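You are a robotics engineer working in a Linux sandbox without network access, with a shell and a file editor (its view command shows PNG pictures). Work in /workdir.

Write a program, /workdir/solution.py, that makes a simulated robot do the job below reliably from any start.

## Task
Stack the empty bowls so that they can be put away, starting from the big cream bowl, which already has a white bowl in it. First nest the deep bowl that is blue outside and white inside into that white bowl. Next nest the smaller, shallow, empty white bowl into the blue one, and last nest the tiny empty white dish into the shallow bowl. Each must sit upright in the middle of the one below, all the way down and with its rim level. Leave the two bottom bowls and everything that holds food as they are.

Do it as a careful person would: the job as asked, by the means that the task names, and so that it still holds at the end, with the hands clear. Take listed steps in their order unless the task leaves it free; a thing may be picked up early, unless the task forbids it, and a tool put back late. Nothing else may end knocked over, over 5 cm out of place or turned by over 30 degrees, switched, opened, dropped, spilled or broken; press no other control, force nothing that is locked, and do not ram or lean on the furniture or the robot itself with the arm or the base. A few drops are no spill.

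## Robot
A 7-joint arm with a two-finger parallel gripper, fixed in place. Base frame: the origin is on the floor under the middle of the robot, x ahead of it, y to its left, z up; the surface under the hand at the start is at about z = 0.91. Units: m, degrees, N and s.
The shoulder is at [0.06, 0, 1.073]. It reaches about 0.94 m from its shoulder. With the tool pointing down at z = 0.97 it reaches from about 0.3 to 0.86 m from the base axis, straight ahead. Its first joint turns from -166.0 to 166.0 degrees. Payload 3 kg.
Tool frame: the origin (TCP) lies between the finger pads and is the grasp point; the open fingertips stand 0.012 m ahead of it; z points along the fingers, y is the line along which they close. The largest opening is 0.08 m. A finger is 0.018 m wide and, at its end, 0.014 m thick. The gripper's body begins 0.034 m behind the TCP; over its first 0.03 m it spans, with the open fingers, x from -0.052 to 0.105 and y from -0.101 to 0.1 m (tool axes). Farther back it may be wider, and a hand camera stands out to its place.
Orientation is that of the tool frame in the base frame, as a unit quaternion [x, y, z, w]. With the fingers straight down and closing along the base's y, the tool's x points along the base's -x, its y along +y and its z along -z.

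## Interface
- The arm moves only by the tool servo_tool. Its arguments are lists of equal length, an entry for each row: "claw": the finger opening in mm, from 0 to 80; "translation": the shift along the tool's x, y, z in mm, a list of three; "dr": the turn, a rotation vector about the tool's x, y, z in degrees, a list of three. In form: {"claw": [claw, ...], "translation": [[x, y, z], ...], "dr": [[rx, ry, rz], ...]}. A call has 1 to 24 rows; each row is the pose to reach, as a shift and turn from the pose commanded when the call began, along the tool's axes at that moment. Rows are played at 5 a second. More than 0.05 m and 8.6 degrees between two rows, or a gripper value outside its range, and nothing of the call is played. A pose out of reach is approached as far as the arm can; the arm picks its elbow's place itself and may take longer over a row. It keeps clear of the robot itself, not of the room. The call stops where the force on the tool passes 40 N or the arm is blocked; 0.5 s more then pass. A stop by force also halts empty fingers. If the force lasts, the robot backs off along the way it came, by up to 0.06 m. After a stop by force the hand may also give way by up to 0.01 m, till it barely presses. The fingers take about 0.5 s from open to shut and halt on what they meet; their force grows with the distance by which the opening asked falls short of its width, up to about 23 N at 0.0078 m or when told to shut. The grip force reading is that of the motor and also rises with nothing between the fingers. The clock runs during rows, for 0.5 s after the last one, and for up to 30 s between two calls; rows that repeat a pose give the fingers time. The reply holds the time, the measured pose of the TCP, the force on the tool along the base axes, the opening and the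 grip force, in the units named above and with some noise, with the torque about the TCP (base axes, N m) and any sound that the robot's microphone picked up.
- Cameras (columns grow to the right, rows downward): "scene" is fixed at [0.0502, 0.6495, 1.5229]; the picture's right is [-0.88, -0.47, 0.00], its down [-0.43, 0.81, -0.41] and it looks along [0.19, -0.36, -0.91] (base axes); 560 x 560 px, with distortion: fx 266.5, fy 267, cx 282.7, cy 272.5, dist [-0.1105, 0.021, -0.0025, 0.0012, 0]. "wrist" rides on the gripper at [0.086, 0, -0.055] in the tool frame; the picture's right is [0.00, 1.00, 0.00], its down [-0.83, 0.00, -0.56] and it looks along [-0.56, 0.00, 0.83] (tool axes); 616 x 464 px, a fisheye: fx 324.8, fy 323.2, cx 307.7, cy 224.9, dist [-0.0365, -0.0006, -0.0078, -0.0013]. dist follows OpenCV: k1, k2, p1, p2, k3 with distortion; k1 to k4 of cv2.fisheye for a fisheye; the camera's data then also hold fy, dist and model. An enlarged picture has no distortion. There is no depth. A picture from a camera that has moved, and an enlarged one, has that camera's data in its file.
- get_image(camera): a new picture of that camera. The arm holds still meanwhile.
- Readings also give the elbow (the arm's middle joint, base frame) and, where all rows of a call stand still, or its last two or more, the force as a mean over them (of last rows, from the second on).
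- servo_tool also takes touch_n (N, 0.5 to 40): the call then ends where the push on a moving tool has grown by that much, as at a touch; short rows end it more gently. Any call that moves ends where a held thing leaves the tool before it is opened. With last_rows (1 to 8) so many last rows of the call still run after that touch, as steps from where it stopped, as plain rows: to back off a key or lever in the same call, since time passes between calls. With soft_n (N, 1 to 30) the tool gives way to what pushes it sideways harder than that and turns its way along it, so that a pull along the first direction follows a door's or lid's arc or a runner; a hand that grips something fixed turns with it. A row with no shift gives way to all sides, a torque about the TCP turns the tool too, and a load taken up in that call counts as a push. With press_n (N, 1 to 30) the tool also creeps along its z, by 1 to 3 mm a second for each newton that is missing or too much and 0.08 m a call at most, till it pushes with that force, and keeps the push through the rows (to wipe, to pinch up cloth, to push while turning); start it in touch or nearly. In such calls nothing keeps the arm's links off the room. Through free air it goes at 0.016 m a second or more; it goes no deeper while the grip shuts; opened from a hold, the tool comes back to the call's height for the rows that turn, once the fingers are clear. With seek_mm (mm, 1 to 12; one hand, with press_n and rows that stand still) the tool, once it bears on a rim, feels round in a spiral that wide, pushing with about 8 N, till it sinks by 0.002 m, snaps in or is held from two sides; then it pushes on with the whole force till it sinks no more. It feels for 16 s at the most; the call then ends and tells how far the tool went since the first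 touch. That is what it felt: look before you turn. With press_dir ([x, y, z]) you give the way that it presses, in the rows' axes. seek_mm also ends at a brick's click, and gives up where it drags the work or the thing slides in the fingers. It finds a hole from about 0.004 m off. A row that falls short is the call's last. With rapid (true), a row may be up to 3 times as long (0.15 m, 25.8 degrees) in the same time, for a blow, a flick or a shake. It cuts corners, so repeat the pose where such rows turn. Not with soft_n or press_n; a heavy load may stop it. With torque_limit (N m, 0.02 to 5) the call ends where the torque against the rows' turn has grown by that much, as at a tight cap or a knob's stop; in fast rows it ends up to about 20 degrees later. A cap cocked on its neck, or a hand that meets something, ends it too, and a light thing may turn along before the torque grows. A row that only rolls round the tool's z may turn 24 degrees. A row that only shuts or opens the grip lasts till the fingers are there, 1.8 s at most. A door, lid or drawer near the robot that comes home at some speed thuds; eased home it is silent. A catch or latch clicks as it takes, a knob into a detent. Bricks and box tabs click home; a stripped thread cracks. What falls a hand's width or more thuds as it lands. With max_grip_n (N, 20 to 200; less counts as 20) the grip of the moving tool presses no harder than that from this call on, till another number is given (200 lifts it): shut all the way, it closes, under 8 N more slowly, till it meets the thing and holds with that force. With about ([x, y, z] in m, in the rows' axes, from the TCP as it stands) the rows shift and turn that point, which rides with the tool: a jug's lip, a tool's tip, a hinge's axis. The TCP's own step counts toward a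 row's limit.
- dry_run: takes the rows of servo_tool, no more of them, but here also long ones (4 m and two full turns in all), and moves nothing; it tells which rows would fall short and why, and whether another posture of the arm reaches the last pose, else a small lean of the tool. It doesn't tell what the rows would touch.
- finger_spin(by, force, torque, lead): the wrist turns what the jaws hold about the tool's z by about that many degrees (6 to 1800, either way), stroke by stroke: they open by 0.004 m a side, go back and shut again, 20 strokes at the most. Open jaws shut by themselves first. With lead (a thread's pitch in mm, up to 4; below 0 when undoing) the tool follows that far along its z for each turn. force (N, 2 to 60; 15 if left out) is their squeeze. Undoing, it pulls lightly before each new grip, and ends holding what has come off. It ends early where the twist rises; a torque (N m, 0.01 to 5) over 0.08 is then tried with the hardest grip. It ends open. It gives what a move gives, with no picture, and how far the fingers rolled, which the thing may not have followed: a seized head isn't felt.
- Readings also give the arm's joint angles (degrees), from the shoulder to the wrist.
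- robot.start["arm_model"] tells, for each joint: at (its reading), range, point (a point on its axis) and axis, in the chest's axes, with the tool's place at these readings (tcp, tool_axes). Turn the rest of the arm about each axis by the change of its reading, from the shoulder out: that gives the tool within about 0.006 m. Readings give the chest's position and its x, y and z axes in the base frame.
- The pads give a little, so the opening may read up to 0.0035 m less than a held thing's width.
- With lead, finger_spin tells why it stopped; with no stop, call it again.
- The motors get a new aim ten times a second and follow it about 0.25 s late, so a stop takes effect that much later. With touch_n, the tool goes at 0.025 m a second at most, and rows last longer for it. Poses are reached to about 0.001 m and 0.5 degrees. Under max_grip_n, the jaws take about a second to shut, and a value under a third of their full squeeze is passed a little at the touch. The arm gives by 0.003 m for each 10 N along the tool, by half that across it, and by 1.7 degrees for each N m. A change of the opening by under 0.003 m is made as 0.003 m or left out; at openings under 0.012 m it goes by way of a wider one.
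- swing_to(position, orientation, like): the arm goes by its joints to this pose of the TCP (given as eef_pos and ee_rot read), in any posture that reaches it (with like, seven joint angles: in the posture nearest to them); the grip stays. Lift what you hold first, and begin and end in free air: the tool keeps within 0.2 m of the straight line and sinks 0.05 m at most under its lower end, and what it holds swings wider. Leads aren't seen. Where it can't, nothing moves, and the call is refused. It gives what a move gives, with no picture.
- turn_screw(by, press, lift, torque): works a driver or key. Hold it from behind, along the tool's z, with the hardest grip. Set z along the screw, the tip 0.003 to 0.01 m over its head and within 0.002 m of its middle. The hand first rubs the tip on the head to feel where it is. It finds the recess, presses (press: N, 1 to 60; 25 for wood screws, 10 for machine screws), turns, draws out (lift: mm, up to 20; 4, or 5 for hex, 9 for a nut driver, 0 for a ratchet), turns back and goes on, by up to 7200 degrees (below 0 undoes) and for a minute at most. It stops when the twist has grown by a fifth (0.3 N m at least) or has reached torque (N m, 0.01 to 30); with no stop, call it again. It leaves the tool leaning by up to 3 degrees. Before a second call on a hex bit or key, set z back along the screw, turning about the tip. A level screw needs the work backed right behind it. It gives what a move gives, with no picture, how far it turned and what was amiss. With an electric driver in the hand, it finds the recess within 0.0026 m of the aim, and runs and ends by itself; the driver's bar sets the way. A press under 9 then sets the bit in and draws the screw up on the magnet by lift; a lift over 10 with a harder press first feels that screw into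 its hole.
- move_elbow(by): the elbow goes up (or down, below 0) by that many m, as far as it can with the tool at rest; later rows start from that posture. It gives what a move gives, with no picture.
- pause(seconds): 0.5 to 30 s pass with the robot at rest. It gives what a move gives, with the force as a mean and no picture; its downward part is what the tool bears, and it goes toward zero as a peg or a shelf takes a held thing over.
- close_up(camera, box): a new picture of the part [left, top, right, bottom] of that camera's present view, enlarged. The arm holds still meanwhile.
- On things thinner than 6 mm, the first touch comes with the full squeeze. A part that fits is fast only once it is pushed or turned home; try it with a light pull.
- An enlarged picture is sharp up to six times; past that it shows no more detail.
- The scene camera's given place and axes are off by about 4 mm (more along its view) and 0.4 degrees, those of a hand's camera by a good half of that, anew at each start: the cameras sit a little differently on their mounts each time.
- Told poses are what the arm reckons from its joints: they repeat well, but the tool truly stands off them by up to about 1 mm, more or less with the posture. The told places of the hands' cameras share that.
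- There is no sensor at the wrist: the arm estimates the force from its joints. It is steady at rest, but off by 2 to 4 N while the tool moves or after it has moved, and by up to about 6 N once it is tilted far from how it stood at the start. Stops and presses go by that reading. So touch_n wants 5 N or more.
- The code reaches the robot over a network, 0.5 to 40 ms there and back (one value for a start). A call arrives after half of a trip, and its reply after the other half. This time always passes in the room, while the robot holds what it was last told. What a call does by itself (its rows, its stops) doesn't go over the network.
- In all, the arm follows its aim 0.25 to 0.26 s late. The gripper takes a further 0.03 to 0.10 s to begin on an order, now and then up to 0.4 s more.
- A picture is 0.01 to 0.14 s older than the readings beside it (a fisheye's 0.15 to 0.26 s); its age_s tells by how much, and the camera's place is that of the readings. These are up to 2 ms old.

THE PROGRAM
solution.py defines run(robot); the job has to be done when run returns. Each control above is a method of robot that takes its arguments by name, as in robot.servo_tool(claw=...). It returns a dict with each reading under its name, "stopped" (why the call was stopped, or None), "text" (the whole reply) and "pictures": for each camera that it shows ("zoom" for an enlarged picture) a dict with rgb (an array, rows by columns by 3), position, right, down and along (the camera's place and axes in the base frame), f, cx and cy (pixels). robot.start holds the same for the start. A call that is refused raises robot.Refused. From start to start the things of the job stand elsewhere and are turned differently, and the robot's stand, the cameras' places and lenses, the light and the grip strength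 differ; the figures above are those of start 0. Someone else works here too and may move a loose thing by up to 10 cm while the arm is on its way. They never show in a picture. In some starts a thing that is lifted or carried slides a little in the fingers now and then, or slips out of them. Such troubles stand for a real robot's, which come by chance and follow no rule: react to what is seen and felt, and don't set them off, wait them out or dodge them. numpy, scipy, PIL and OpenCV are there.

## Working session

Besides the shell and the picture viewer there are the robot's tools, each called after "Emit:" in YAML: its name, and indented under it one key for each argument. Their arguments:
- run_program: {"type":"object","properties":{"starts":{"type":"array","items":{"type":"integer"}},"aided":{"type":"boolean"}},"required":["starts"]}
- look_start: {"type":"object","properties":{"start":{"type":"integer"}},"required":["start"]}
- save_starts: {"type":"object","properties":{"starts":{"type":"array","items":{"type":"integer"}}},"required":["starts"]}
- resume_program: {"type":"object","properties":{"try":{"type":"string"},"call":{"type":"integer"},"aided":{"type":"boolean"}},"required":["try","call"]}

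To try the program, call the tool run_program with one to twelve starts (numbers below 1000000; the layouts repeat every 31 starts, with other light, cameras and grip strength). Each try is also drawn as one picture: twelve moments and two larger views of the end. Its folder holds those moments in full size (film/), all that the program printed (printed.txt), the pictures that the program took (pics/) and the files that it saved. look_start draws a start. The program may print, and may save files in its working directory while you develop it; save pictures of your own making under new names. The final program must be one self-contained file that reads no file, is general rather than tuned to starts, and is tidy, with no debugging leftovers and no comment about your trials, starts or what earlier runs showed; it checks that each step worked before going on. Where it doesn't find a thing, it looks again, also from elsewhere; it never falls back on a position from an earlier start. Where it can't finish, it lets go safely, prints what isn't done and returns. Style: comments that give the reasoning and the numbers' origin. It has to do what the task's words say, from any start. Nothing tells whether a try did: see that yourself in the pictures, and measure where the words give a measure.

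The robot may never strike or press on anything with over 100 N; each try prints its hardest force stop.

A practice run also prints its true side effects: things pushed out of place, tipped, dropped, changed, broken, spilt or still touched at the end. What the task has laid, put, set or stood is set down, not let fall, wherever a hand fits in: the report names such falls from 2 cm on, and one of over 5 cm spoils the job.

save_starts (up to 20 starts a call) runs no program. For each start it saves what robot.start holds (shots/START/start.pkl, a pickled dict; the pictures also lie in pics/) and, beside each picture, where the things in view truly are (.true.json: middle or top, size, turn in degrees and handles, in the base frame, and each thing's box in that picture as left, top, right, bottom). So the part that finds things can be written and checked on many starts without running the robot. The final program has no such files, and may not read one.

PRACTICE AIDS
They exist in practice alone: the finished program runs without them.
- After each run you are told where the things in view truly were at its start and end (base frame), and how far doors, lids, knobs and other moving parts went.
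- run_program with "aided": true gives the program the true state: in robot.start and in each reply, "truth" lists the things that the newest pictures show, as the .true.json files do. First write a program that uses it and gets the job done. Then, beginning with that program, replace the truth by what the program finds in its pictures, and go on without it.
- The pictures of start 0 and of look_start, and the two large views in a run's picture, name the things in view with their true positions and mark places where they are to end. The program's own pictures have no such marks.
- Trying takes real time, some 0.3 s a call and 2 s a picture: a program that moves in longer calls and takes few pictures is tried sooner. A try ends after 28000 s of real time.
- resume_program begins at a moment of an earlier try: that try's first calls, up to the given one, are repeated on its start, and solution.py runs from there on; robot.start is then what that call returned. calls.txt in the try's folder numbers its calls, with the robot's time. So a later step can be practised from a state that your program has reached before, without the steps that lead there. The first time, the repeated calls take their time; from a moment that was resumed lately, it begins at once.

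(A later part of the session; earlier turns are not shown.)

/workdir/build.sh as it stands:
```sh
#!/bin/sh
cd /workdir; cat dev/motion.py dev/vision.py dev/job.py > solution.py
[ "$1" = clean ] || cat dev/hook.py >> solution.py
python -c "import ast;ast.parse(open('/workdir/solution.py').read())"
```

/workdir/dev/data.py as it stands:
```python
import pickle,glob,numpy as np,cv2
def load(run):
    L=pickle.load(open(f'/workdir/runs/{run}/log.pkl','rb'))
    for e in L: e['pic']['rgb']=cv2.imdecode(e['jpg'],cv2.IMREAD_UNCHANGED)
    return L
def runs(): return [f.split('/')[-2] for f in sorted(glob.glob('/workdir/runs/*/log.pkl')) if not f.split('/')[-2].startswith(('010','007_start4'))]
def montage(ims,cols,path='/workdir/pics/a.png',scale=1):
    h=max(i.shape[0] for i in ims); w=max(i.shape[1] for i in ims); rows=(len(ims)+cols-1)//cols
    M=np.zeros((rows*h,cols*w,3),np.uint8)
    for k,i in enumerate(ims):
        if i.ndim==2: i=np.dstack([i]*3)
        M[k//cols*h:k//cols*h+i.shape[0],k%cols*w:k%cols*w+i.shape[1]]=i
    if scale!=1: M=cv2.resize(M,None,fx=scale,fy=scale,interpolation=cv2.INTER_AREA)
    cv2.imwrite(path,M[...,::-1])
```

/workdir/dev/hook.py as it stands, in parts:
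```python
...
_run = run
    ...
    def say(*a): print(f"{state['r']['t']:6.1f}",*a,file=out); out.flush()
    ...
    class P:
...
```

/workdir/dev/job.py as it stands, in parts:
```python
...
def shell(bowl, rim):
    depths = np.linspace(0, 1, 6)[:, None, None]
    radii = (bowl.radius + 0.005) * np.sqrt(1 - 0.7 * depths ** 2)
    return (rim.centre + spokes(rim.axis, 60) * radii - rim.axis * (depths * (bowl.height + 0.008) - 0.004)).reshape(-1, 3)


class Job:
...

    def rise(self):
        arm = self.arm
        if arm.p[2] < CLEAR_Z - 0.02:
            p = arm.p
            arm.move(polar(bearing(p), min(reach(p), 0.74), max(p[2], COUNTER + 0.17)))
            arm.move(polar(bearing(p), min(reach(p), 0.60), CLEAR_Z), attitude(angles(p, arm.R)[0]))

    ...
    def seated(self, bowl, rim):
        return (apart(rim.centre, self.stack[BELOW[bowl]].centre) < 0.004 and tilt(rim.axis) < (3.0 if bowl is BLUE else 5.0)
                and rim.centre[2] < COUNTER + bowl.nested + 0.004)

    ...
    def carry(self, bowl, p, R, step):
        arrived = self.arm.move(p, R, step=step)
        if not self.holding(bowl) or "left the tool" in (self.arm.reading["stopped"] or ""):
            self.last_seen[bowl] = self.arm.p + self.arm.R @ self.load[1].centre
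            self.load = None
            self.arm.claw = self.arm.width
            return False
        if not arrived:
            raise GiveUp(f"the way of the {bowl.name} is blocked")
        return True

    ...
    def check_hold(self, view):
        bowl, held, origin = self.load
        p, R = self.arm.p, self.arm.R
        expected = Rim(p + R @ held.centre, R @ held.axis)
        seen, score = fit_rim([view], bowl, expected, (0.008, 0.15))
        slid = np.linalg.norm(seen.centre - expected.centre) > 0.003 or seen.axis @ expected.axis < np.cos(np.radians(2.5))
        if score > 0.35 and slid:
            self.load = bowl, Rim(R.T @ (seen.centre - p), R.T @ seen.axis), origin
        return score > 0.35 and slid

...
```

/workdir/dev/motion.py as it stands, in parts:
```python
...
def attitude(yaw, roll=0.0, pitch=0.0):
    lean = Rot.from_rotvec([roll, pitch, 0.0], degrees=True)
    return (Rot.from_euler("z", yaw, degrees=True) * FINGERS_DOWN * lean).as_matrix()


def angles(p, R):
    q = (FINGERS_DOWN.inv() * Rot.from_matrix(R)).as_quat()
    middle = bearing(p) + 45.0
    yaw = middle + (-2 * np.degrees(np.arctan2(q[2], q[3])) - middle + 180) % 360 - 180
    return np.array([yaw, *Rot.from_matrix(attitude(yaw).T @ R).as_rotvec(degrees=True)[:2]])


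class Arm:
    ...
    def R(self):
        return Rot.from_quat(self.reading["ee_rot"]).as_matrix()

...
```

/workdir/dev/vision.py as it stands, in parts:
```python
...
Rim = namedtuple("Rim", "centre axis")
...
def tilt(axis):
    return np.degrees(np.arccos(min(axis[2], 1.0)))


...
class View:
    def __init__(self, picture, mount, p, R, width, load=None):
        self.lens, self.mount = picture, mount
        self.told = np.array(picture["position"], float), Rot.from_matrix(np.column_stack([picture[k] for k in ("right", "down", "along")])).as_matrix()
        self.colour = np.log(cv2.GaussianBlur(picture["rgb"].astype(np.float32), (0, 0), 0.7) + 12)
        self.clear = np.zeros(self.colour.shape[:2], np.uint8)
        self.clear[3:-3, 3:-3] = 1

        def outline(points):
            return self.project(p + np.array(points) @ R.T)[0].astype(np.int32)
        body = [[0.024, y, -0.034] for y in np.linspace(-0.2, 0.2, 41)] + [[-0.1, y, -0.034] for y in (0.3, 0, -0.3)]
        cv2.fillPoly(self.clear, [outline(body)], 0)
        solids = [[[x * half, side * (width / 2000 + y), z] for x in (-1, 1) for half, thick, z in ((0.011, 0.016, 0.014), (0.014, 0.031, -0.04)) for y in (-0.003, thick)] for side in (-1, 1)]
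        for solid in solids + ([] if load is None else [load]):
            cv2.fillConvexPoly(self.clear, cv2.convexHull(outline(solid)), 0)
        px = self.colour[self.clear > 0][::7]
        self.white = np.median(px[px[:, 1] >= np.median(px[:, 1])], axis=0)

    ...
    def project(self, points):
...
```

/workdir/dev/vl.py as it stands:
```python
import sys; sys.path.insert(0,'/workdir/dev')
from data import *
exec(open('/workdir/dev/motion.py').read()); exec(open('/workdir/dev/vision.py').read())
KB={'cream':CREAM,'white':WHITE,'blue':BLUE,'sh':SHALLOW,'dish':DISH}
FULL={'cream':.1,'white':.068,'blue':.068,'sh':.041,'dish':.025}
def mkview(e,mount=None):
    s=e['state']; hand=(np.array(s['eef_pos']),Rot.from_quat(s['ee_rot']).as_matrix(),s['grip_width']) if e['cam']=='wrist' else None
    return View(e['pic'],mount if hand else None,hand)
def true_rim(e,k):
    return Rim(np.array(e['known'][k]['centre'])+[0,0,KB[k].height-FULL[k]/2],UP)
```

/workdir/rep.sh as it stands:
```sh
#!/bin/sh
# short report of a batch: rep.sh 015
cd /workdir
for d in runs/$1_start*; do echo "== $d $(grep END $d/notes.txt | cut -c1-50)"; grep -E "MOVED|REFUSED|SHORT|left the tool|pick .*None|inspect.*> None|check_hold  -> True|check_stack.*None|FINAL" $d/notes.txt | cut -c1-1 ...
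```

Emit:
run_program:
  starts: [1,2,3,4,5,6,22,26]
  aided: true

```text
start 1: the program crashed; ended at 138 s after 99 calls; force stops 0; side effects: white bowl is still touched; picture: runs/015_start1/film.png
truly, at the start (base frame, m): cereal bowl middle [0.057, 0.523, 0.944], turned -45.0 degrees; rice bowl top [0.311, 0.382, 0.926], turned -45.0 degrees; small white bowl middle [0.1, 0.711, 0.931], turned -45.0 degrees; rice bowl top [0.057, 0.523, 0.918], turned -45.0 degrees; sauce dish middle [0.19, 0.61, 0.923], turned 137.0 degrees; white bowl top [0.1, 0.711, 0.916], turned -45.0 degrees; serving bowl middle [0.311, 0.382, 0.96], turned -45.0 degrees; cereal bowl middle [0.311, 0.382, 0.952], turned -45.0 degrees; lid middle [-0.045, 0.846, 1.163], turned -42.0 degrees; peeled chestnut middle [-0.122, 0.711, 0.952], turned -143.0 degrees; peeled chestnut middle [-0.102, 0.741, 0.962], turned -152.0 degrees; peeled chestnut middle [-0.147, 0.707, 0.963], turned -159.0 degrees; peeled chestnut middle [-0.125, 0.736, 0.966], turned -50.0 degrees; teaspoon middle [0.077, 0.803, 0.95], turned 7.0 degrees; peeled chestnut middle [-0.11, 0.736, 0.944], turned 19.0 degrees; peeled chestnut middle [-0.14, 0.706, 0.94], turned -28.0 degrees
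truly, at the end (base frame, m): cereal bowl middle [0.308, 0.38, 0.977], turned -64.0 degrees; rice bowl top [0.311, 0.382, 0.926], turned -45.0 degrees; small white bowl middle [0.307, 0.377, 1.056], turned -78.0 degrees; rice bowl top [0.308, 0.38, 0.951], turned -64.0 degrees; sauce dish middle [0.19, 0.61, 0.923], turned 137.0 degrees; white bowl top [0.307, 0.377, 1.042], turned -78.0 degrees; serving bowl middle [0.311, 0.382, 0.96], turned -45.0 degrees; cereal bowl middle [0.311, 0.382, 0.952], turned -45.0 degrees; lid middle [0.522, 0.327, 1.093], turned -45.0 degrees; soy sauce bottle middle [0.522, 0.327, 1.004], turned -45.0 degrees; dial middle [0.615, 0.375, 0.958], turned to 0.0 degrees (shut 0.0, open 355.0); kitchen timer middle [0.615, 0.375, 0.927], turned -35.0 degrees; goji berry dish middle [0.364, 0.682, 0.928], turned -45.0 degrees
truly, parts that move: dial turns from 0 (shut) to 355 (open) degrees: 0 at the start, 0 to 0 on the way, 0 at the end; kitchen scale tare button slides from 0 (shut) to 2 (open) mm: -0 at the start, -0 to -0 on the way, -0 at the end; cutlery drawer slides from 0 (shut) to 420 (open) mm: 0 at the start, 0 to 0 on the way, 0 at the end
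Traceback (most recent call last):
  File "solution.py", line 726, in run
    try: _run(P())
         ~~~~^^^^^
  File "solution.py", line 646, in run
    job.nest(left[0])
    ~~~~~~~~^^^^^^^^^
  File "solution.py", line 626, in nest
    self.place(bowl, turn)
    ~~~~~~~~~~^^^^^^^^^^^^
  File "solution.py", line 704, in f
    try: r=g(s,*a,**kw)
           ~^^^^^^^^^^^
  File "solution.py", line 593, in place
    shift = self.check_stack(self.snap(), bowl)
                             ~~~~~~~~~^^
  File "solution.py", line 381, in snap
    load = shell(*self.load[:2]) if self.load and masked else None
           ~~~~~^^^^^^^^^^^^^^^^
  File "solution.py", line 367, in shell
    return (rim.centre + spokes(rim.axis, 60) * radii - rim.axis * (depths * (bowl.height + 0.008) - 0.004)).reshape(-1, 3)
                         ~~~~~~^^^^^^^^^^^^^^
  File "solution.py", line 159, in spokes
    return np.column_stack([np.cos(a), np.sin(a), 0 * a]) @ tipping(axis).T
                                                            ~~~~~~~^^^^^^
  File "solution.py", line 154, in tipping
    return Rot.from_quat([-axis[1], axis[0], 0, 1 + axis[2]]).as_matrix()
           ~~~~~~~~~~~~~^^^^^^^^^^^^^^^^^^^^^^^^^^^^^^^^^^^^^
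  File "scipy/spatial/transform/_rotation.pyx", line 1012, in scipy.spatial.transform._rotation.Rotation.from_quat
  File "scipy/spatial/transform/_rotation.pyx", line 870, in scipy.spatial.transform._rotation.Rotation.__init__
ValueError: Found zero norm quaternions in `quat`.

start 2: the program crashed; ended at 121 s after 83 calls; force stops 0; side effects: white bowl is still touched; picture: runs/015_start2/film.png
truly, at the start (base frame, m): cereal bowl middle [0.399, 0.376, 0.944], turned 81.0 degrees; rice bowl top [0.49, 0.0, 0.926], turned -90.0 degrees; small white bowl middle [0.573, 0.382, 0.931], turned -90.0 degrees; rice bowl top [0.399, 0.376, 0.918], turned 81.0 degrees; sauce dish middle [0.705, 0.068, 0.923], turned -73.0 degrees; white bowl top [0.573, 0.382, 0.916], turned -90.0 degrees; lid middle [0.566, 0.58, 1.163], turned -87.0 degrees; serving bowl middle [0.49, 0.0, 0.96], turned -90.0 degrees; cereal bowl middle [0.49, 0.0, 0.952], turned -90.0 degrees
truly, at the end (base frame, m): cereal bowl middle [0.493, -0.002, 0.977], turned 23.0 degrees; rice bowl top [0.49, 0.0, 0.926], turned -90.0 degrees; small white bowl middle [0.493, -0.002, 1.054], turned -126.0 degrees; rice bowl top [0.493, -0.002, 0.951], turned 23.0 degrees; sauce dish middle [0.705, 0.068, 0.923], turned -73.0 degrees; white bowl top [0.493, -0.002, 1.04], turned -126.0 degrees; serving bowl middle [0.49, 0.0, 0.96], turned -90.0 degrees; cereal bowl middle [0.49, 0.0, 0.952], turned -90.0 degrees; lid middle [0.6, -0.188, 1.093], turned -90.0 degrees; soy sauce bottle middle [0.6, -0.188, 1.004], turned -90.0 degrees; dial middle [0.7, -0.22, 0.958], turned to 0.0 degrees (shut 0.0, open 355.0); kitchen timer middle [0.7, -0.22, 0.927], turned -80.0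 degrees; goji berry dish middle [0.74, 0.175, 0.928], turned -90.0 degrees
truly, parts that move: dial turns from 0 (shut) to 355 (open) degrees: 0 at the start, 0 to 0 on the way, 0 at the end; kitchen scale tare button slides from 0 (shut) to 2 (open) mm: -0 at the start, -0 to -0 on the way, -0 at the end
Traceback (most recent call last):
  File "solution.py", line 726, in run
    try: _run(P())
         ~~~~^^^^^
  File "solution.py", line 646, in run
    job.nest(left[0])
    ~~~~~~~~^^^^^^^^^
  File "solution.py", line 626, in nest
    self.place(bowl, turn)
    ~~~~~~~~~~^^^^^^^^^^^^
  File "solution.py", line 704, in f
    try: r=g(s,*a,**kw)
           ~^^^^^^^^^^^
  File "solution.py", line 593, in place
    shift = self.check_stack(self.snap(), bowl)
                             ~~~~~~~~~^^
  File "solution.py", line 381, in snap
    load = shell(*self.load[:2]) if self.load and masked else None
           ~~~~~^^^^^^^^^^^^^^^^
  File "solution.py", line 367, in shell
    return (rim.centre + spokes(rim.axis, 60) * radii - rim.axis * (depths * (bowl.height + 0.008) - 0.004)).reshape(-1, 3)
                         ~~~~~~^^^^^^^^^^^^^^
  File "solution.py", line 159, in spokes
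    return np.column_stack([np.cos(a), np.sin(a), 0 * a]) @ tipping(axis).T
                                                            ~~~~~~~^^^^^^
  File "solution.py", line 154, in tipping
    return Rot.from_quat([-axis[1], axis[0], 0, 1 + axis[2]]).as_matrix()
           ~~~~~~~~~~~~~^^^^^^^^^^^^^^^^^^^^^^^^^^^^^^^^^^^^^
  File "scipy/spatial/transform/_rotation.pyx", line 1012, in scipy.spatial.transform._rotation.Rotation.from_quat
  File "scipy/spatial/transform/_rotation.pyx", line 870, in scipy.spatial.transform._rotation.Rotation.__init__
ValueError: Found zero norm quaternions in `quat`.

start 3: the program crashed; ended at 125 s after 84 calls; force stops 0; side effects: white bowl is still touched; picture: runs/015_start3/film.png
truly, at the start (base frame, m): cereal bowl middle [0.046, 0.47, 0.944], turned 15.0 degrees; rice bowl top [0.346, 0.347, 0.926], turned -45.0 degrees; small white bowl middle [0.135, 0.675, 0.931], turned -45.0 degrees; rice bowl top [0.046, 0.47, 0.918], turned 15.0 degrees; sauce dish middle [0.244, 0.543, 0.923], turned -101.0 degrees; white bowl top [0.135, 0.675, 0.916], turned -45.0 degrees; lid middle [-0.01, 0.81, 1.163], turned -42.0 degrees; peeled chestnut middle [-0.111, 0.672, 0.963], turned -159.0 degrees; peeled chestnut middle [-0.087, 0.675, 0.952], turned -143.0 degrees; peeled chestnut middle [-0.123, 0.694, 0.973], turned 136.0 degrees; peeled chestnut middle [-0.09, 0.701, 0.966], turned -50.0 degrees; peeled chestnut middle [-0.067, 0.706, 0.962], turned -152.0 degrees; peeled chestnut middle [-0.105, 0.67, 0.94], turned -28.0 degrees; peeled chestnut middle [-0.135, 0.663, 0.944], turned 141.0 degrees; peeled chestnut middle [-0.112, 0.719, 0.973], turned -144.0 degrees; peeled chestnut middle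 [-0.146, 0.71, 0.973], turned 82.0 degrees
truly, at the end (base frame, m): cereal bowl middle [0.345, 0.344, 0.977], turned 1.0 degrees; rice bowl top [0.346, 0.347, 0.926], turned -45.0 degrees; small white bowl middle [0.346, 0.344, 1.054], turned -78.0 degrees; sauce dish middle [0.244, 0.543, 0.923], turned -101.0 degrees; white bowl top [0.346, 0.344, 1.04], turned -78.0 degrees; serving bowl middle [0.346, 0.347, 0.96], turned -45.0 degrees; cereal bowl middle [0.346, 0.347, 0.952], turned -45.0 degrees; soy sauce bottle middle [0.557, 0.292, 1.004], turned -45.0 degrees; dial middle [0.65, 0.34, 0.958], turned to 0.0 degrees (shut 0.0, open 355.0); kitchen timer middle [0.65, 0.34, 0.927], turned -35.0 degrees; goji berry dish middle [0.399, 0.647, 0.928], turned -45.0 degrees
truly, parts that move: dial turns from 0 (shut) to 355 (open) degrees: 0 at the start, 0 to 0 on the way, 0 at the end; kitchen scale tare button slides from 0 (shut) to 2 (open) mm: -0 at the start, -0 to -0 on the way, -0 at the end; cutlery drawer slides from 0 (shut) to 420 (open) mm: 0 at the start, 0 to 0 on the way, 0 at the end
Traceback (most recent call last):
  File "solution.py", line 726, in run
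    try: _run(P())
         ~~~~^^^^^
  File "solution.py", line 646, in run
    job.nest(left[0])
    ~~~~~~~~^^^^^^^^^
  File "solution.py", line 626, in nest
    self.place(bowl, turn)
    ~~~~~~~~~~^^^^^^^^^^^^
  File "solution.py", line 704, in f
    try: r=g(s,*a,**kw)
           ~^^^^^^^^^^^
  File "solution.py", line 593, in place
    shift = self.check_stack(self.snap(), bowl)
                             ~~~~~~~~~^^
  File "solution.py", line 381, in snap
    load = shell(*self.load[:2]) if self.load and masked else None
           ~~~~~^^^^^^^^^^^^^^^^
  File "solution.py", line 367, in shell
    return (rim.centre + spokes(rim.axis, 60) * radii - rim.axis * (depths * (bowl.height + 0.008) - 0.004)).reshape(-1, 3)
                         ~~~~~~^^^^^^^^^^^^^^
  File "solution.py", line 159, in spokes
    return np.column_stack([np.cos(a), np.sin(a), 0 * a]) @ tipping(axis).T
                                                            ~~~~~~~^^^^^^
  File "solution.py", line 154, in tipping
    return Rot.from_quat([-axis[1], axis[0], 0, 1 + axis[2]]).as_matrix()
           ~~~~~~~~~~~~~^^^^^^^^^^^^^^^^^^^^^^^^^^^^^^^^^^^^^
  File "scipy/spatial/transform/_rotation.pyx", line 1012, in scipy.spatial.transform._rotation.Rotation.from_quat
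  File "scipy/spatial/transform/_rotation.pyx", line 870, in scipy.spatial.transform._rotation.Rotation.__init__
ValueError: Found zero norm quaternions in `quat`.

start 4: the program crashed; ended at 145 s after 91 calls; force stops 0; side effects: white bowl is still touched; picture: runs/015_start4/film.png
truly, at the start (base frame, m): cereal bowl middle [0.042, 0.54, 0.944], turned -64.0 degrees; rice bowl top [0.346, 0.417, 0.926], turned -45.0 degrees; small white bowl middle [0.135, 0.746, 0.931], turned -45.0 degrees; rice bowl top [0.042, 0.54, 0.918], turned -64.0 degrees; sauce dish middle [0.218, 0.598, 0.923], turned -16.0 degrees; white bowl top [0.135, 0.746, 0.916], turned -45.0 degrees; spring onion piece middle [-0.343, 0.559, 0.954], turned 22.0 degrees; spring onion piece middle [-0.358, 0.558, 0.955], turned 28.0 degrees; ginger slice middle [-0.375, 0.544, 0.952], turned -45.0 degrees; garlic clove middle [-0.398, 0.53, 0.954], turned -114.0 degrees; spring onion piece middle [-0.377, 0.564, 0.956], turned -164.0 degrees; clay pot middle [-0.389, 0.601, 0.993], turned -45.0 degrees; front right burner knob middle [-0.248, 0.477, 0.866], turned to 180.0 degrees (shut 0.0, open 270.0); spring onion piece middle [-0.43, 0.542, 0.959], turned 140.0 degrees; ginger slice middle [-0.443, 0.529, 0.963], turned -56.0 degrees; rear right burner knob middle [-0.331, 0.394, 0.866], turned to 0.0 degrees (shut 0.0, open 270.0)
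truly, at the end (base frame, m): cereal bowl middle [0.344, 0.417, 0.977], turned -97.0 degrees; rice bowl top [0.346, 0.417, 0.926], turned -45.0 degrees; small white bowl middle [0.343, 0.415, 1.055], turned -73.0 degrees; sauce dish middle [0.218, 0.598, 0.923], turned -16.0 degrees; white bowl top [0.343, 0.415, 1.04], turned -73.0 degrees; serving bowl middle [0.346, 0.417, 0.96], turned -45.0 degrees; cereal bowl middle [0.346, 0.417, 0.952], turned -45.0 degrees; lid middle [0.557, 0.362, 1.093], turned -45.0 degrees; soy sauce bottle middle [0.557, 0.362, 1.004], turned -45.0 degrees; dial middle [0.65, 0.41, 0.958], turned to 0.0 degrees (shut 0.0, open 355.0); kitchen timer middle [0.65, 0.41, 0.927], turned -35.0 degrees; goji berry dish middle [0.399, 0.718, 0.928], turned -45.0 degrees
truly, parts that move: front right burner knob turns from 0 (shut) to 270 (open) degrees: 180 at the start, 180 to 180 on the way, 180 at the end; rear right burner knob turns from 0 (shut) to 270 (open) degrees: 0 at the start, 0 to 0 on the way, 0 at the end; dial turns from 0 (shut) to 355 (open) degrees: 0 at the start, 0 to 0 on the way, 0 at the end; kitchen scale tare button slides from 0 (shut) to 2 (open) mm: -0 at the start, -0 to -0 on the way, -0 at the end
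Traceback (most recent call last):
  File "solution.py", line 726, in run
    try: _run(P())
         ~~~~^^^^^
  File "solution.py", line 646, in run
    job.nest(left[0])
    ~~~~~~~~^^^^^^^^^
  File "solution.py", line 626, in nest
    self.place(bowl, turn)
    ~~~~~~~~~~^^^^^^^^^^^^
  File "solution.py", line 704, in f
    try: r=g(s,*a,**kw)
           ~^^^^^^^^^^^
  File "solution.py", line 593, in place
    shift = self.check_stack(self.snap(), bowl)
                             ~~~~~~~~~^^
  File "solution.py", line 381, in snap
    load = shell(*self.load[:2]) if self.load and masked else None
           ~~~~~^^^^^^^^^^^^^^^^
  File "solution.py", line 367, in shell
    return (rim.centre + spokes(rim.axis, 60) * radii - rim.axis * (depths * (bowl.height + 0.008) - 0.004)).reshape(-1, 3)
                         ~~~~~~^^^^^^^^^^^^^^
  File "solution.py", line 159, in spokes
    return np.column_stack([np.cos(a), np.sin(a), 0 * a]) @ tipping(axis).T
                                                            ~~~~~~~^^^^^^
  File "solution.py", line 154, in tipping
    return Rot.from_quat([-axis[1], axis[0], 0, 1 + axis[2]]).as_matrix()
           ~~~~~~~~~~~~~^^^^^^^^^^^^^^^^^^^^^^^^^^^^^^^^^^^^^
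  File "scipy/spatial/transform/_rotation.pyx", line 1012, in scipy.spatial.transform._rotation.Rotation.from_quat
  File "scipy/spatial/transform/_rotation.pyx", line 870, in scipy.spatial.transform._rotation.Rotation.__init__
ValueError: Found zero norm quaternions in `quat`.

start 5: the program crashed; ended at 118 s after 83 calls; force stops 0; side effects: white bowl is still touched; picture: runs/015_start5/film.png
truly, at the start (base frame, m): cereal bowl middle [0.081, 0.463, 0.944], turned -107.0 degrees; rice bowl top [0.346, 0.346, 0.926], turned -45.0 degrees; small white bowl middle [0.135, 0.675, 0.931], turned -45.0 degrees; rice bowl top [0.081, 0.463, 0.918], turned -107.0 degrees; sauce dish middle [0.229, 0.591, 0.923], turned 153.0 degrees; white bowl top [0.135, 0.675, 0.916], turned -45.0 degrees; lid middle [0.557, 0.291, 1.093], turned -45.0 degrees; serving bowl middle [0.346, 0.346, 0.96], turned -45.0 degrees; cereal bowl middle [0.346, 0.346, 0.952], turned -45.0 degrees; soy sauce bottle middle [0.557, 0.291, 1.004], turned -45.0 degrees; dial middle [0.651, 0.339, 0.958], turned to 0.0 degrees (shut 0.0, open 355.0)
truly, at the end (base frame, m): cereal bowl middle [0.345, 0.348, 0.977], turned -125.0 degrees; rice bowl top [0.346, 0.346, 0.926], turned -45.0 degrees; small white bowl middle [0.347, 0.348, 1.055], turned -77.0 degrees; sauce dish middle [0.229, 0.591, 0.923], turned 153.0 degrees; white bowl top [0.347, 0.348, 1.04], turned -77.0 degrees; serving bowl middle [0.346, 0.346, 0.96], turned -45.0 degrees; cereal bowl middle [0.346, 0.346, 0.952], turned -45.0 degrees; soy sauce bottle middle [0.557, 0.291, 1.004], turned -45.0 degrees; dial middle [0.651, 0.339, 0.958], turned to 0.0 degrees (shut 0.0, open 355.0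); kitchen timer middle [0.651, 0.339, 0.927], turned -35.0 degrees; goji berry dish middle [0.4, 0.647, 0.928], turned -45.0 degrees
truly, parts that move: dial turns from 0 (shut) to 355 (open) degrees: 0 at the start, 0 to 0 on the way, 0 at the end; kitchen scale tare button slides from 0 (shut) to 2 (open) mm: -0 at the start, -0 to -0 on the way, -0 at the end; cutlery drawer slides from 0 (shut) to 420 (open) mm: 0 at the start, 0 to 0 on the way, 0 at the end
Traceback (most recent call last):
  File "solution.py", line 726, in run
    try: _run(P())
         ~~~~^^^^^
  File "solution.py", line 646, in run
    job.nest(left[0])
    ~~~~~~~~^^^^^^^^^
  File "solution.py", line 626, in nest
    self.place(bowl, turn)
    ~~~~~~~~~~^^^^^^^^^^^^
  File "solution.py", line 704, in f
    try: r=g(s,*a,**kw)
           ~^^^^^^^^^^^
  File "solution.py", line 593, in place
    shift = self.check_stack(self.snap(), bowl)
                             ~~~~~~~~~^^
  File "solution.py", line 381, in snap
    load = shell(*self.load[:2]) if self.load and masked else None
           ~~~~~^^^^^^^^^^^^^^^^
  File "solution.py", line 367, in shell
    return (rim.centre + spokes(rim.axis, 60) * radii - rim.axis * (depths * (bowl.height + 0.008) - 0.004)).reshape(-1, 3)
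                         ~~~~~~^^^^^^^^^^^^^^
  File "solution.py", line 159, in spokes
    return np.column_stack([np.cos(a), np.sin(a), 0 * a]) @ tipping(axis).T
                                                            ~~~~~~~^^^^^^
  File "solution.py", line 154, in tipping
    return Rot.from_quat([-axis[1], axis[0], 0, 1 + axis[2]]).as_matrix()
           ~~~~~~~~~~~~~^^^^^^^^^^^^^^^^^^^^^^^^^^^^^^^^^^^^^
  File "scipy/spatial/transform/_rotation.pyx", line 1012, in scipy.spatial.transform._rotation.Rotation.from_quat
  File "scipy/spatial/transform/_rotation.pyx", line 870, in scipy.spatial.transform._rotation.Rotation.__init__
ValueError: Found zero norm quaternions in `quat`.

start 6: the program crashed; ended at 139 s after 98 calls; force stops 0; side effects: white bowl is still touched; picture: runs/015_start6/film.png
truly, at the start (base frame, m): cereal bowl middle [0.0, 0.619, 0.944], turned -138.0 degrees; rice bowl top [0.346, 0.417, 0.926], turned -45.0 degrees; small white bowl middle [0.135, 0.746, 0.931], turned -45.0 degrees; rice bowl top [0.0, 0.619, 0.918], turned -138.0 degrees; sauce dish middle [0.206, 0.631, 0.923], turned -8.0 degrees; white bowl top [0.135, 0.746, 0.916], turned -45.0 degrees; serving bowl middle [0.346, 0.417, 0.96], turned -45.0 degrees; cereal bowl middle [0.346, 0.417, 0.952], turned -45.0 degrees; lid middle [0.557, 0.362, 1.093], turned -45.0 degrees; soy sauce bottle middle [0.557, 0.362, 1.004], turned -45.0 degrees
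truly, at the end (base frame, m): cereal bowl middle [0.349, 0.417, 0.977], turned -168.0 degrees; rice bowl top [0.346, 0.417, 0.926], turned -45.0 degrees; small white bowl middle [0.351, 0.416, 1.057], turned -74.0 degrees; rice bowl top [0.349, 0.417, 0.951], turned -168.0 degrees; sauce dish middle [0.206, 0.631, 0.923], turned -8.0 degrees; white bowl top [0.351, 0.416, 1.042], turned -74.0 degrees; serving bowl middle [0.346, 0.417, 0.96], turned -45.0 degrees; cereal bowl middle [0.346, 0.417, 0.952], turned -45.0 degrees; lid middle [0.557, 0.362, 1.093], turned -45.0 degrees; soy sauce bottle middle [0.557, 0.362, 1.004], turned -45.0 degrees; dial middle [0.651, 0.41, 0.958], turned to 0.0 degrees (shut 0.0, open 355.0); kitchen timer middle [0.651, 0.41, 0.927], turned -35.0 degrees; goji berry dish middle [0.4, 0.718, 0.928], turned -45.0 degrees
truly, parts that move: dial turns from 0 (shut) to 355 (open) degrees: 0 at the start, 0 to 0 on the way, 0 at the end; kitchen scale tare button slides from 0 (shut) to 2 (open) mm: -0 at the start, -0 to -0 on the way, -0 at the end; front right burner knob turns from 0 (shut) to 270 (open) degrees: 180 at the start, 180 to 180 on the way, 180 at the end
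Traceback (most recent call last):
  File "solution.py", line 726, in run
    try: _run(P())
         ~~~~^^^^^
  File "solution.py", line 646, in run
    job.nest(left[0])
    ~~~~~~~~^^^^^^^^^
  File "solution.py", line 626, in nest
    self.place(bowl, turn)
    ~~~~~~~~~~^^^^^^^^^^^^
  File "solution.py", line 704, in f
    try: r=g(s,*a,**kw)
           ~^^^^^^^^^^^
  File "solution.py", line 593, in place
    shift = self.check_stack(self.snap(), bowl)
                             ~~~~~~~~~^^
  File "solution.py", line 381, in snap
    load = shell(*self.load[:2]) if self.load and masked else None
           ~~~~~^^^^^^^^^^^^^^^^
  File "solution.py", line 367, in shell
    return (rim.centre + spokes(rim.axis, 60) * radii - rim.axis * (depths * (bowl.height + 0.008) - 0.004)).reshape(-1, 3)
                         ~~~~~~^^^^^^^^^^^^^^
  File "solution.py", line 159, in spokes
    return np.column_stack([np.cos(a), np.sin(a), 0 * a]) @ tipping(axis).T
                                                            ~~~~~~~^^^^^^
  File "solution.py", line 154, in tipping
    return Rot.from_quat([-axis[1], axis[0], 0, 1 + axis[2]]).as_matrix()
           ~~~~~~~~~~~~~^^^^^^^^^^^^^^^^^^^^^^^^^^^^^^^^^^^^^
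  File "scipy/spatial/transform/_rotation.pyx", line 1012, in scipy.spatial.transform._rotation.Rotation.from_quat
  File "scipy/spatial/transform/_rotation.pyx", line 870, in scipy.spatial.transform._rotation.Rotation.__init__
ValueError: Found zero norm quaternions in `quat`.

start 22: the program crashed; ended at 154 s after 118 calls; force stops 0; side effects: white bowl is still touched; picture: runs/015_start22/film.png
truly, at the start (base frame, m): cereal bowl middle [0.349, 0.466, 0.944], turned -173.0 degrees; rice bowl top [0.44, 0.05, 0.926], turned -90.0 degrees; small white bowl middle [0.349, 0.287, 0.931], turned 124.0 degrees; rice bowl top [0.349, 0.466, 0.918], turned -173.0 degrees; sauce dish middle [0.574, 0.244, 0.923], turned 72.0 degrees; white bowl top [0.349, 0.287, 0.916], turned 124.0 degrees; lid middle [0.516, 0.63, 1.163], turned -87.0 degrees; peeled chestnut middle [0.366, 0.589, 0.952], turned 172.0 degrees; peeled chestnut middle [0.346, 0.604, 0.963], turned 156.0 degrees; peeled chestnut middle [0.402, 0.596, 0.962], turned 163.0 degrees; peeled chestnut middle [0.383, 0.609, 0.966], turned -95.0 degrees; peeled chestnut middle [0.354, 0.627, 0.973], turned 91.0 degrees; peeled chestnut middle [0.393, 0.598, 0.944], turned -26.0 degrees; peeled chestnut middle [0.324, 0.614, 0.944], turned 96.0 degrees; serving bowl middle [0.44, 0.05, 0.96], turned -90.0 degrees; peeled chestnut middle [0.379, 0.637, 0.973], turned 171.0 degrees
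truly, at the end (base frame, m): cereal bowl middle [0.443, 0.048, 0.977], turned 137.0 degrees; rice bowl top [0.44, 0.05, 0.926], turned -90.0 degrees; small white bowl middle [0.442, 0.047, 1.056], turned 87.0 degrees; rice bowl top [0.443, 0.048, 0.951], turned 137.0 degrees; sauce dish middle [0.574, 0.244, 0.923], turned 72.0 degrees; white bowl top [0.442, 0.047, 1.042], turned 87.0 degrees; serving bowl middle [0.44, 0.05, 0.96], turned -90.0 degrees; cereal bowl middle [0.44, 0.05, 0.952], turned -90.0 degrees; lid middle [0.55, -0.138, 1.093], turned -90.0 degrees; soy sauce bottle middle [0.55, -0.138, 1.004], turned -90.0 degrees; dial middle [0.65, -0.17, 0.958], turned to 0.0 degrees (shut 0.0, open 355.0); kitchen timer middle [0.65, -0.17, 0.927], turned -80.0 degrees; goji berry dish middle [0.69, 0.225, 0.928], turned -90.0 degrees
truly, parts that move: dial turns from 0 (shut) to 355 (open) degrees: 0 at the start, 0 to 0 on the way, 0 at the end; kitchen scale tare button slides from 0 (shut) to 2 (open) mm: -0 at the start, -0 to -0 on the way, -0 at the end; front right burner knob turns from 0 (shut) to 270 (open) degrees: 180 at the start, 180 to 180 on the way, 180 at the end
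Traceback (most recent call last):
  File "solution.py", line 726, in run
    try: _run(P())
         ~~~~^^^^^
  File "solution.py", line 646, in run
    job.nest(left[0])
    ~~~~~~~~^^^^^^^^^
  File "solution.py", line 626, in nest
    self.place(bowl, turn)
    ~~~~~~~~~~^^^^^^^^^^^^
  File "solution.py", line 704, in f
    try: r=g(s,*a,**kw)
           ~^^^^^^^^^^^
  File "solution.py", line 593, in place
    shift = self.check_stack(self.snap(), bowl)
                             ~~~~~~~~~^^
  File "solution.py", line 381, in snap
    load = shell(*self.load[:2]) if self.load and masked else None
           ~~~~~^^^^^^^^^^^^^^^^
  File "solution.py", line 367, in shell
    return (rim.centre + spokes(rim.axis, 60) * radii - rim.axis * (depths * (bowl.height + 0.008) - 0.004)).reshape(-1, 3)
                         ~~~~~~^^^^^^^^^^^^^^
  File "solution.py", line 159, in spokes
    return np.column_stack([np.cos(a), np.sin(a), 0 * a]) @ tipping(axis).T
                                                            ~~~~~~~^^^^^^
  File "solution.py", line 154, in tipping
    return Rot.from_quat([-axis[1], axis[0], 0, 1 + axis[2]]).as_matrix()
           ~~~~~~~~~~~~~^^^^^^^^^^^^^^^^^^^^^^^^^^^^^^^^^^^^^
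  File "scipy/spatial/transform/_rotation.pyx", line 1012, in scipy.spatial.transform._rotation.Rotation.from_quat
  File "scipy/spatial/transform/_rotation.pyx", line 870, in scipy.spatial.transform._rotation.Rotation.__init__
ValueError: Found zero norm quaternions in `quat`.

start 26: the program crashed; ended at 174 s after 117 calls; force stops 0; side effects: sauce dish is still touched; picture: runs/015_start26/film.png
truly, at the start (base frame, m): cereal bowl middle [0.448, -0.018, 0.944], turned -155.0 degrees; rice bowl top [0.311, -0.311, 0.926], turned -135.0 degrees; small white bowl middle [0.64, -0.1, 0.931], turned -135.0 degrees; rice bowl top [0.448, -0.018, 0.918], turned -155.0 degrees; sauce dish middle [0.578, -0.235, 0.923], turned 47.0 degrees; white bowl top [0.64, -0.1, 0.916], turned -135.0 degrees; lid middle [0.775, 0.045, 1.163], turned -132.0 degrees; lid middle [0.814, 0.111, 1.153], turned -83.0 degrees; peeled chestnut middle [0.671, 0.102, 0.962], turned 118.0 degrees; oil bottle middle [0.775, 0.045, 1.039], turned -132.0 degrees; peeled chestnut middle [0.666, 0.125, 0.966], turned -140.0 degrees; peeled chestnut middle [0.636, 0.147, 0.963], turned 111.0 degrees; peeled chestnut middle [0.658, 0.158, 0.973], turned 46.0 degrees; peeled chestnut middle [0.64, 0.122, 0.952], turned 127.0 degrees; peeled chestnut middle [0.683, 0.147, 0.973], turned 126.0 degrees; peeled chestnut middle [0.665, 0.11, 0.944], turned -71.0 degrees
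truly, at the end (base frame, m): cereal bowl middle [0.31, -0.312, 0.977], turned 158.0 degrees; rice bowl top [0.311, -0.311, 0.926], turned -135.0 degrees; small white bowl middle [0.31, -0.312, 0.972], turned -176.0 degrees; rice bowl top [0.31, -0.312, 0.951], turned 158.0 degrees; sauce dish middle [0.309, -0.312, 1.049], turned 20.0 degrees; white bowl top [0.31, -0.312, 0.957], turned -176.0 degrees; serving bowl middle [0.311, -0.311, 0.96], turned -135.0 degrees; cereal bowl middle [0.311, -0.311, 0.952], turned -135.0 degrees; lid middle [0.256, -0.522, 1.093], turned -135.0 degrees; soy sauce bottle middle [0.256, -0.522, 1.004], turned -135.0 degrees; dial middle [0.304, -0.615, 0.958], turned to 0.0 degrees (shut 0.0, open 355.0); kitchen timer middle [0.304, -0.615, 0.927], turned -125.0 degrees; goji berry dish middle [0.612, -0.364, 0.928], turned -135.0 degrees
truly, parts that move: toaster oven heat dial turns from 0 (shut) to 270 (open) degrees: 0 at the start, 0 to 0 on the way, 0 at the end; dial turns from 0 (shut) to 355 (open) degrees: 0 at the start, 0 to 0 on the way, 0 at the end; front right burner knob turns from 0 (shut) to 270 (open) degrees: 180 at the start, 180 to 180 on the way, 180 at the end
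Traceback (most recent call last):
  File "solution.py", line 726, in run
    try: _run(P())
         ~~~~^^^^^
  File "solution.py", line 646, in run
    job.nest(left[0])
    ~~~~~~~~^^^^^^^^^
  File "solution.py", line 626, in nest
    self.place(bowl, turn)
    ~~~~~~~~~~^^^^^^^^^^^^
  File "solution.py", line 704, in f
    try: r=g(s,*a,**kw)
           ~^^^^^^^^^^^
  File "solution.py", line 593, in place
    shift = self.check_stack(self.snap(), bowl)
                             ~~~~~~~~~^^
  File "solution.py", line 381, in snap
    load = shell(*self.load[:2]) if self.load and masked else None
           ~~~~~^^^^^^^^^^^^^^^^
  File "solution.py", line 367, in shell
    return (rim.centre + spokes(rim.axis, 60) * radii - rim.axis * (depths * (bowl.height + 0.008) - 0.004)).reshape(-1, 3)
                         ~~~~~~^^^^^^^^^^^^^^
  File "solution.py", line 159, in spokes
    return np.column_stack([np.cos(a), np.sin(a), 0 * a]) @ tipping(axis).T
                                                            ~~~~~~~^^^^^^
  File "solution.py", line 154, in tipping
    return Rot.from_quat([-axis[1], axis[0], 0, 1 + axis[2]]).as_matrix()
           ~~~~~~~~~~~~~^^^^^^^^^^^^^^^^^^^^^^^^^^^^^^^^^^^^^
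  File "scipy/spatial/transform/_rotation.pyx", line 1012, in scipy.spatial.transform._rotation.Rotation.from_quat
  File "scipy/spatial/transform/_rotation.pyx", line 870, in scipy.spatial.transform._rotation.Rotation.__init__
ValueError: Found zero norm quaternions in `quat`.
```

```bash
cd /workdir && ./rep.sh 015
```

```text
== runs/015_start1  137.8 END 33 pictures 204 s real
  66.3 #19 check_hold  -> True held [0.3163, 0.3835, 1.1006] tilt 1.9 err [4.2, 1.8, 3.7] true tilt 3 w 3.0
 102.0 MOVED sh [0.1, 0.711, 0.931] [0.08, 0.639, 0.931] 0 tcp [0.0995, 0.7073, 1.0531]
 103.6 #27 pick sh Rim([0.099, 0.707, 0.95],0.0) -> None w 55.0 tcp [0.0999, 0.711, 0.9866]
 137.8 FINAL ('blue', [-3.0, -2.0, 25.0], 0) ('sh', [-1.0, -3.0, 79.0], 0) ('dish', [-117.0, 233.0, -133.0], 0)
   widths: blue 3.9 sh 72.9  sweeps 1
== runs/015_start2  121.0 END 28 pictures 161 s real
  66.5 #19 check_hold  -> True held [0.4872, -0.0002, 1.1018] tilt 0.9 err [-3.0, 2.3, -0.2] true tilt 0 w 4.2
 121.0 FINAL ('blue', [3.0, -2.0, 25.0], 0) ('sh', [0.0, 0.0, 77.0], 0) ('dish', [212.0, 70.0, -131.0], 0)
   widths: blue 4.2 sh 72.2  sweeps 1
== runs/015_start22  153.8 END 38 pictures 223 s real
  71.1 MOVED blue [0.31, 0.46, 0.944] [0.367, 0.459, 0.944] 0 tcp [0.2188, 0.4046, 1.0769]
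  72.7 #22 pick blue Rim([0.309, 0.46, 0.978],0.0) -> None w 30.0 tcp [0.2355, 0.416, 1.0121]
 102.0 #29 check_hold  -> True held [0.4342, 0.0478, 1.1025] tilt 0.3 err [-3.0, 0.8, -0.5] true tilt 0 w 3.1
 153.8 FINAL ('blue', [3.0, -2.0, 25.0], 0) ('sh', [-1.0, -1.0, 79.0], 0) ('dish', [132.0, 197.0, -133.0], 0)
   widths: blue 4.8 blue 3.1 sh 74.5  sweeps 1
== runs/015_start26  173.5 END 37 pictures 219 s real
 173.5 FINAL ('blue', [-1.0, -1.0, 25.0], 0) ('sh', [0.0, 0.0, -5.0], 0) ('dish', [-1.0, 0.0, 77.0], 1)
   widths: blue 4.8 sh 72.5 dish 37.4  sweeps 1
== runs/015_start3  124.5 END 28 pictures 167 s real
 124.5 FINAL ('blue', [-1.0, -3.0, 25.0], 0) ('sh', [1.0, 0.0, 77.0], 1) ('dish', [-102.0, 199.0, -131.0], 0)
   widths: blue 4.0 sh 73.3  sweeps 1
== runs/015_start4  144.6 END 28 pictures 184 s real
 144.6 FINAL ('blue', [-2.0, 0.0, 25.0], 0) ('sh', [-1.0, -2.0, 78.0], 1) ('dish', [-125.0, 183.0, -132.0], 0)
   widths: blue 3.6 sh 72.8  sweeps 1
== runs/015_start5  118.0 END 28 pictures 159 s real
 118.0 FINAL ('blue', [-1.0, 2.0, 25.0], 0) ('sh', [2.0, 0.0, 78.0], 0) ('dish', [-118.0, 243.0, -132.0], 0)
   widths: blue 4.3 sh 73.4  sweeps 1
== runs/015_start6  139.1 END 33 pictures 209 s real
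  50.0 MOVED blue [0.0, 0.619, 0.944] [0.075, 0.561, 0.944] 0 tcp [0.0614, 0.5339, 1.0757]
  51.5 #17 pick blue Rim([-0.0, 0.619, 0.978],0.0) -> None w 30.3 tcp [0.0479, 0.5486, 1.0133]
  81.7 #24 check_hold  -> True held [0.3433, 0.4185, 1.1038] tilt 2.1 err [-2.1, 0.5, -0.2] true tilt 2 w 3.7
 139.1 FINAL ('blue', [3.0, 0.0, 25.0], 0) ('sh', [2.0, -1.0, 80.0], 0) ('dish', [-145.0, 215.0, -134.0], 0)
   widths: blue 3.7 sh 73.4  sweeps 1
```

```bash
cd /workdir
python - <<'E'
s=open('dev/job.py').read()
s=s.replace("load = shell(*self.load[:2]) if self.load and masked else None","load = shell(self.load[0], self.held_rim()) if self.load and masked else None")
s=s.replace('''    def rise(self):''','''    def held_rim(self):
        held = self.load[1]
        return Rim(self.arm.p + self.arm.R @ held.centre, self.arm.R @ held.axis)

    def rise(self):''')
s=s.replace("        expected = Rim(p + R @ held.centre, R @ held.axis)\n","        expected = self.held_rim()\n")
s=s.replace("self.last_seen[bowl] = self.arm.p + self.arm.R @ self.load[1].centre","self.last_seen[bowl] = self.held_rim().centre")
s=s.replace("> 0.003 or seen.axis @ expected.axis < np.cos(np.radians(2.5))","> 0.006 or seen.axis @ expected.axis < np.cos(np.radians(3.5))")
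s=s.replace(".centre) < 0.004 and tilt(rim.axis)",".centre) < 0.005 and tilt(rim.axis)")
open('dev/job.py','w').write(s)
s=open('dev/vision.py').read()
s=s.replace('''        def outline(points):
            return self.project(p + np.array(points) @ R.T)[0].astype(np.int32)
''','''        def outline(points):
            return self.project(points)[0].astype(np.int32)
''')
s=s.replace("[outline(body)]","[outline(p + np.array(body) @ R.T)]")
s=s.replace("for solid in solids + ([] if load is None else [load]):","for solid in list(p + np.array(solids) @ R.T) + ([] if load is None else [load]):")
open('dev/vision.py','w').write(s)
s=open('dev/hook.py').read()
s=s.replace("    try: _run(P())\n","    try: _run(P())\n    except Exception as e: print('CRASH',repr(e)); say(traceback.format_exc())\n")
open('dev/hook.py','w').write(s)
E
./build.sh; grep -hE "check_hold|check_stack  blue|fit blue 1 .*1\.1" runs/015_start*/notes.txt | grep -v check_hold | sed -E 's/.*(fit blue|held).* tilt ([0-9.]+) err/\1 tilt \2 err/' | paste - - | cut -c1-170
```

```text
held tilt 0.2 err [-0.5, 0.6, 6.6] true tilt 3 w 3.0	fit blue tilt 1.9 err [4.2, 1.8, 3.7] true tilt 3 0.43
held tilt 0.2 err [0.7, 2.7, 0.5] true tilt 0 w 4.2	fit blue tilt 0.9 err [-3.0, 2.3, -0.2] true tilt 0 0.44
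fit blue tilt 0.0 err [-1.8, 0.2, -1.1] true tilt 0 0.65	held tilt 0.1 err [1.2, 1.5, 0.7] true tilt 0 w 3.1
fit blue tilt 0.3 err [-3.0, 0.8, -0.5] true tilt 0 0.50	held tilt 0.3 err [1.3, -0.5, 0.8] true tilt 0 w 4.8
fit blue tilt 1.1 err [1.5, 0.0, -0.7] true tilt 0 0.61	fit blue tilt 0.6 err [1.6, -1.1, -0.6] true tilt 0 0.94
fit blue tilt 0.1 err [1.1, 0.2, -1.3] true tilt 0 0.73	held tilt 0.0 err [0.3, 2.3, 11.3] true tilt 1 w 3.0
fit blue tilt 0.0 err [0.3, 2.3, 11.3] true tilt 1 0.11	held tilt 0.3 err [2.5, 0.2, 0.7] true tilt 1 w 3.6
fit blue tilt 2.6 err [-0.2, -0.3, 0.6] true tilt 1 0.32	held tilt 0.1 err [1.8, 0.3, 0.6] true tilt 0 w 4.3
fit blue tilt 0.7 err [2.8, 0.2, -1.7] true tilt 0 0.64	held tilt 0.2 err [0.8, -0.2, 0.3] true tilt 2 w 3.7
fit blue tilt 2.1 err [-2.1, 0.5, -0.2] true tilt 2 0.65	
```

Emit:
run_program:
  starts: [1]
  aided: true

```text
start 1: the program ran to its end; ended at 199 s after 131 calls; force stops 0; side effects: none; picture: runs/016_start1/film.png
truly, at the start (base frame, m): cereal bowl middle [0.057, 0.523, 0.944], turned -45.0 degrees; rice bowl top [0.311, 0.382, 0.926], turned -45.0 degrees; small white bowl middle [0.1, 0.711, 0.931], turned -45.0 degrees; rice bowl top [0.057, 0.523, 0.918], turned -45.0 degrees; sauce dish middle [0.19, 0.61, 0.923], turned 137.0 degrees; white bowl top [0.1, 0.711, 0.916], turned -45.0 degrees; serving bowl middle [0.311, 0.382, 0.96], turned -45.0 degrees; cereal bowl middle [0.311, 0.382, 0.952], turned -45.0 degrees; lid middle [-0.045, 0.846, 1.163], turned -42.0 degrees; peeled chestnut middle [-0.122, 0.711, 0.952], turned -143.0 degrees; peeled chestnut middle [-0.102, 0.741, 0.962], turned -152.0 degrees; peeled chestnut middle [-0.147, 0.707, 0.963],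 turned -159.0 degrees; peeled chestnut middle [-0.125, 0.736, 0.966], turned -50.0 degrees; teaspoon middle [0.077, 0.803, 0.95], turned 7.0 degrees; peeled chestnut middle [-0.11, 0.736, 0.944], turned 19.0 degrees; peeled chestnut middle [-0.14, 0.706, 0.94], turned -28.0 degrees
truly, at the end (base frame, m): cereal bowl middle [0.313, 0.383, 0.977], turned -76.0 degrees; rice bowl top [0.311, 0.382, 0.926], turned -45.0 degrees; small white bowl middle [0.313, 0.383, 0.971], turned -74.0 degrees; rice bowl top [0.313, 0.383, 0.951], turned -76.0 degrees; sauce dish middle [0.314, 0.382, 0.969], turned 126.0 degrees; white bowl top [0.313, 0.383, 0.957], turned -74.0 degrees; lid middle [0.522, 0.327, 1.093], turned -45.0 degrees; serving bowl middle [0.311, 0.382, 0.96], turned -45.0 degrees; cereal bowl middle [0.311, 0.382, 0.952], turned -45.0 degrees; soy sauce bottle middle [0.522, 0.327, 1.004], turned -45.0 degrees; dial middle [0.615, 0.375, 0.958], turned to 0.0 degrees (shut 0.0, open 355.0); goji berry dish middle [0.364, 0.682, 0.928], turned -45.0 degrees; kitchen timer middle [0.615, 0.375, 0.927], turned -35.0 degrees
truly, parts that move: dial turns from 0 (shut) to 355 (open) degrees: 0 at the start, 0 to 0 on the way, 0 at the end; kitchen scale tare button slides from 0 (shut) to 2 (open) mm: -0 at the start, -0 to -0 on the way, -0 at the end; cutlery drawer slides from 0 (shut) to 420 (open) mm: 0 at the start, 0 to 0 on the way, 0 at the end
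Done: all three bowls are nested.
```

```bash
cd /workdir && ./rep.sh 016
```

```text
== runs/016_start1  198.7 END 40 pictures 308 s real
 198.7 FINAL ('blue', [2.0, 1.0, 25.0], 0) ('sh', [0.0, 0.0, -6.0], 0) ('dish', [1.0, -1.0, -2.0], 0)
   widths: blue 3.9 sh 73.8 dish 37.3  sweeps 1
```

```bash
cd /workdir && cat > /tmp/v2.py <<'E'
exec(open('/workdir/dev/vl.py').read())
ims=[]
for run in ['015_start1','015_start3','015_start6','015_start4','015_start2','015_start22']:
    e=[e for e in load(run) if e['tag']=='place_blue'][-1]
    s=e['state']; p=np.array(s['eef_pos']); R=Rot.from_quat(s['ee_rot']).as_matrix(); k=e['known']['blue']; A=attitude(angles(p,R)[0])
    fl=[t for t in e['truth'] if t['name']=='rice bowl' and t['top'][2]>1][0]['top']
    print(run,s['grip_width'],((np.array(k['centre'])-p)@A*1000).round(1),((np.array(k['centre'])-fl)@A*1000).round(1),k['tilt'])
    ims.append(e['pic']['rgb'])
montage(ims,3,scale=.8)
E
python /tmp/v2.py; grep -h "stop" runs/015*/notes.txt | cut -c1-70
```

```text
015_start1 0.003 [  0.  -72.1  34.1] [ -0.8  -0.6 -26. ] 3
015_start3 0.003 [  1.7 -72.9  38.6] [  0.6  -0.8 -26. ] 1
015_start6 0.0037 [ -0.6 -70.8  27.4] [  0.   0. -26.] 2
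015_start4 0.0036 [ -2.  -69.9  27.7] [ -0.8   0.6 -26. ] 1
015_start2 0.0042 [  2.4 -70.2  28. ] [  0.   0. -26.] 0
015_start22 0.0031 [  1.7 -70.5  28. ] [  0.2   1.  -26. ] 0
  70.8 stop [0.2652, 0.4363, 1.0153] [-1.6, -0.8, 0.7] w 0.003  the ro
  72.1 stop [0.265, 0.4371, 1.0147] [-1.1, -0.8, 1.8] w 0.003  the row
  72.3 stop [0.4237, -0.0122, 1.0044] [-0.8, 0.2, -1.6] w 0.0042  the 
  58.2 stop [0.2761, 0.456, 1.0673] [0.3, 1.3, -1.5] w 0.0 l; the comm
 106.8 stop [0.3741, 0.066, 1.0053] [0.9, 0.4, -1.2] w 0.0031  the row
  68.0 stop [0.2766, -0.2495, 1.0046] [2.3, -0.6, -2.9] w 0.0048  the 
 122.2 stop [0.3107, -0.3128, 0.9848] [0.2, 1.6, 0.5] w 0.0727  the ro
  72.3 stop [0.2997, 0.4007, 1.0149] [-1.4, -0.7, -1.1] w 0.003  the r
  73.5 stop [0.2991, 0.4007, 1.0143] [-2.2, -0.2, -1.0] w 0.003  the r
  95.7 stop [0.3056, 0.3577, 1.0043] [-0.1, 1.8, -2.2] w 0.0036  the r
  68.0 stop [0.3107, 0.4089, 1.0043] [-1.6, -1.4, -2.4] w 0.0043  the 
  86.7 stop [0.286, 0.3848, 1.0043] [0.2, -0.1, -2.7] w 0.0037  the ro
```

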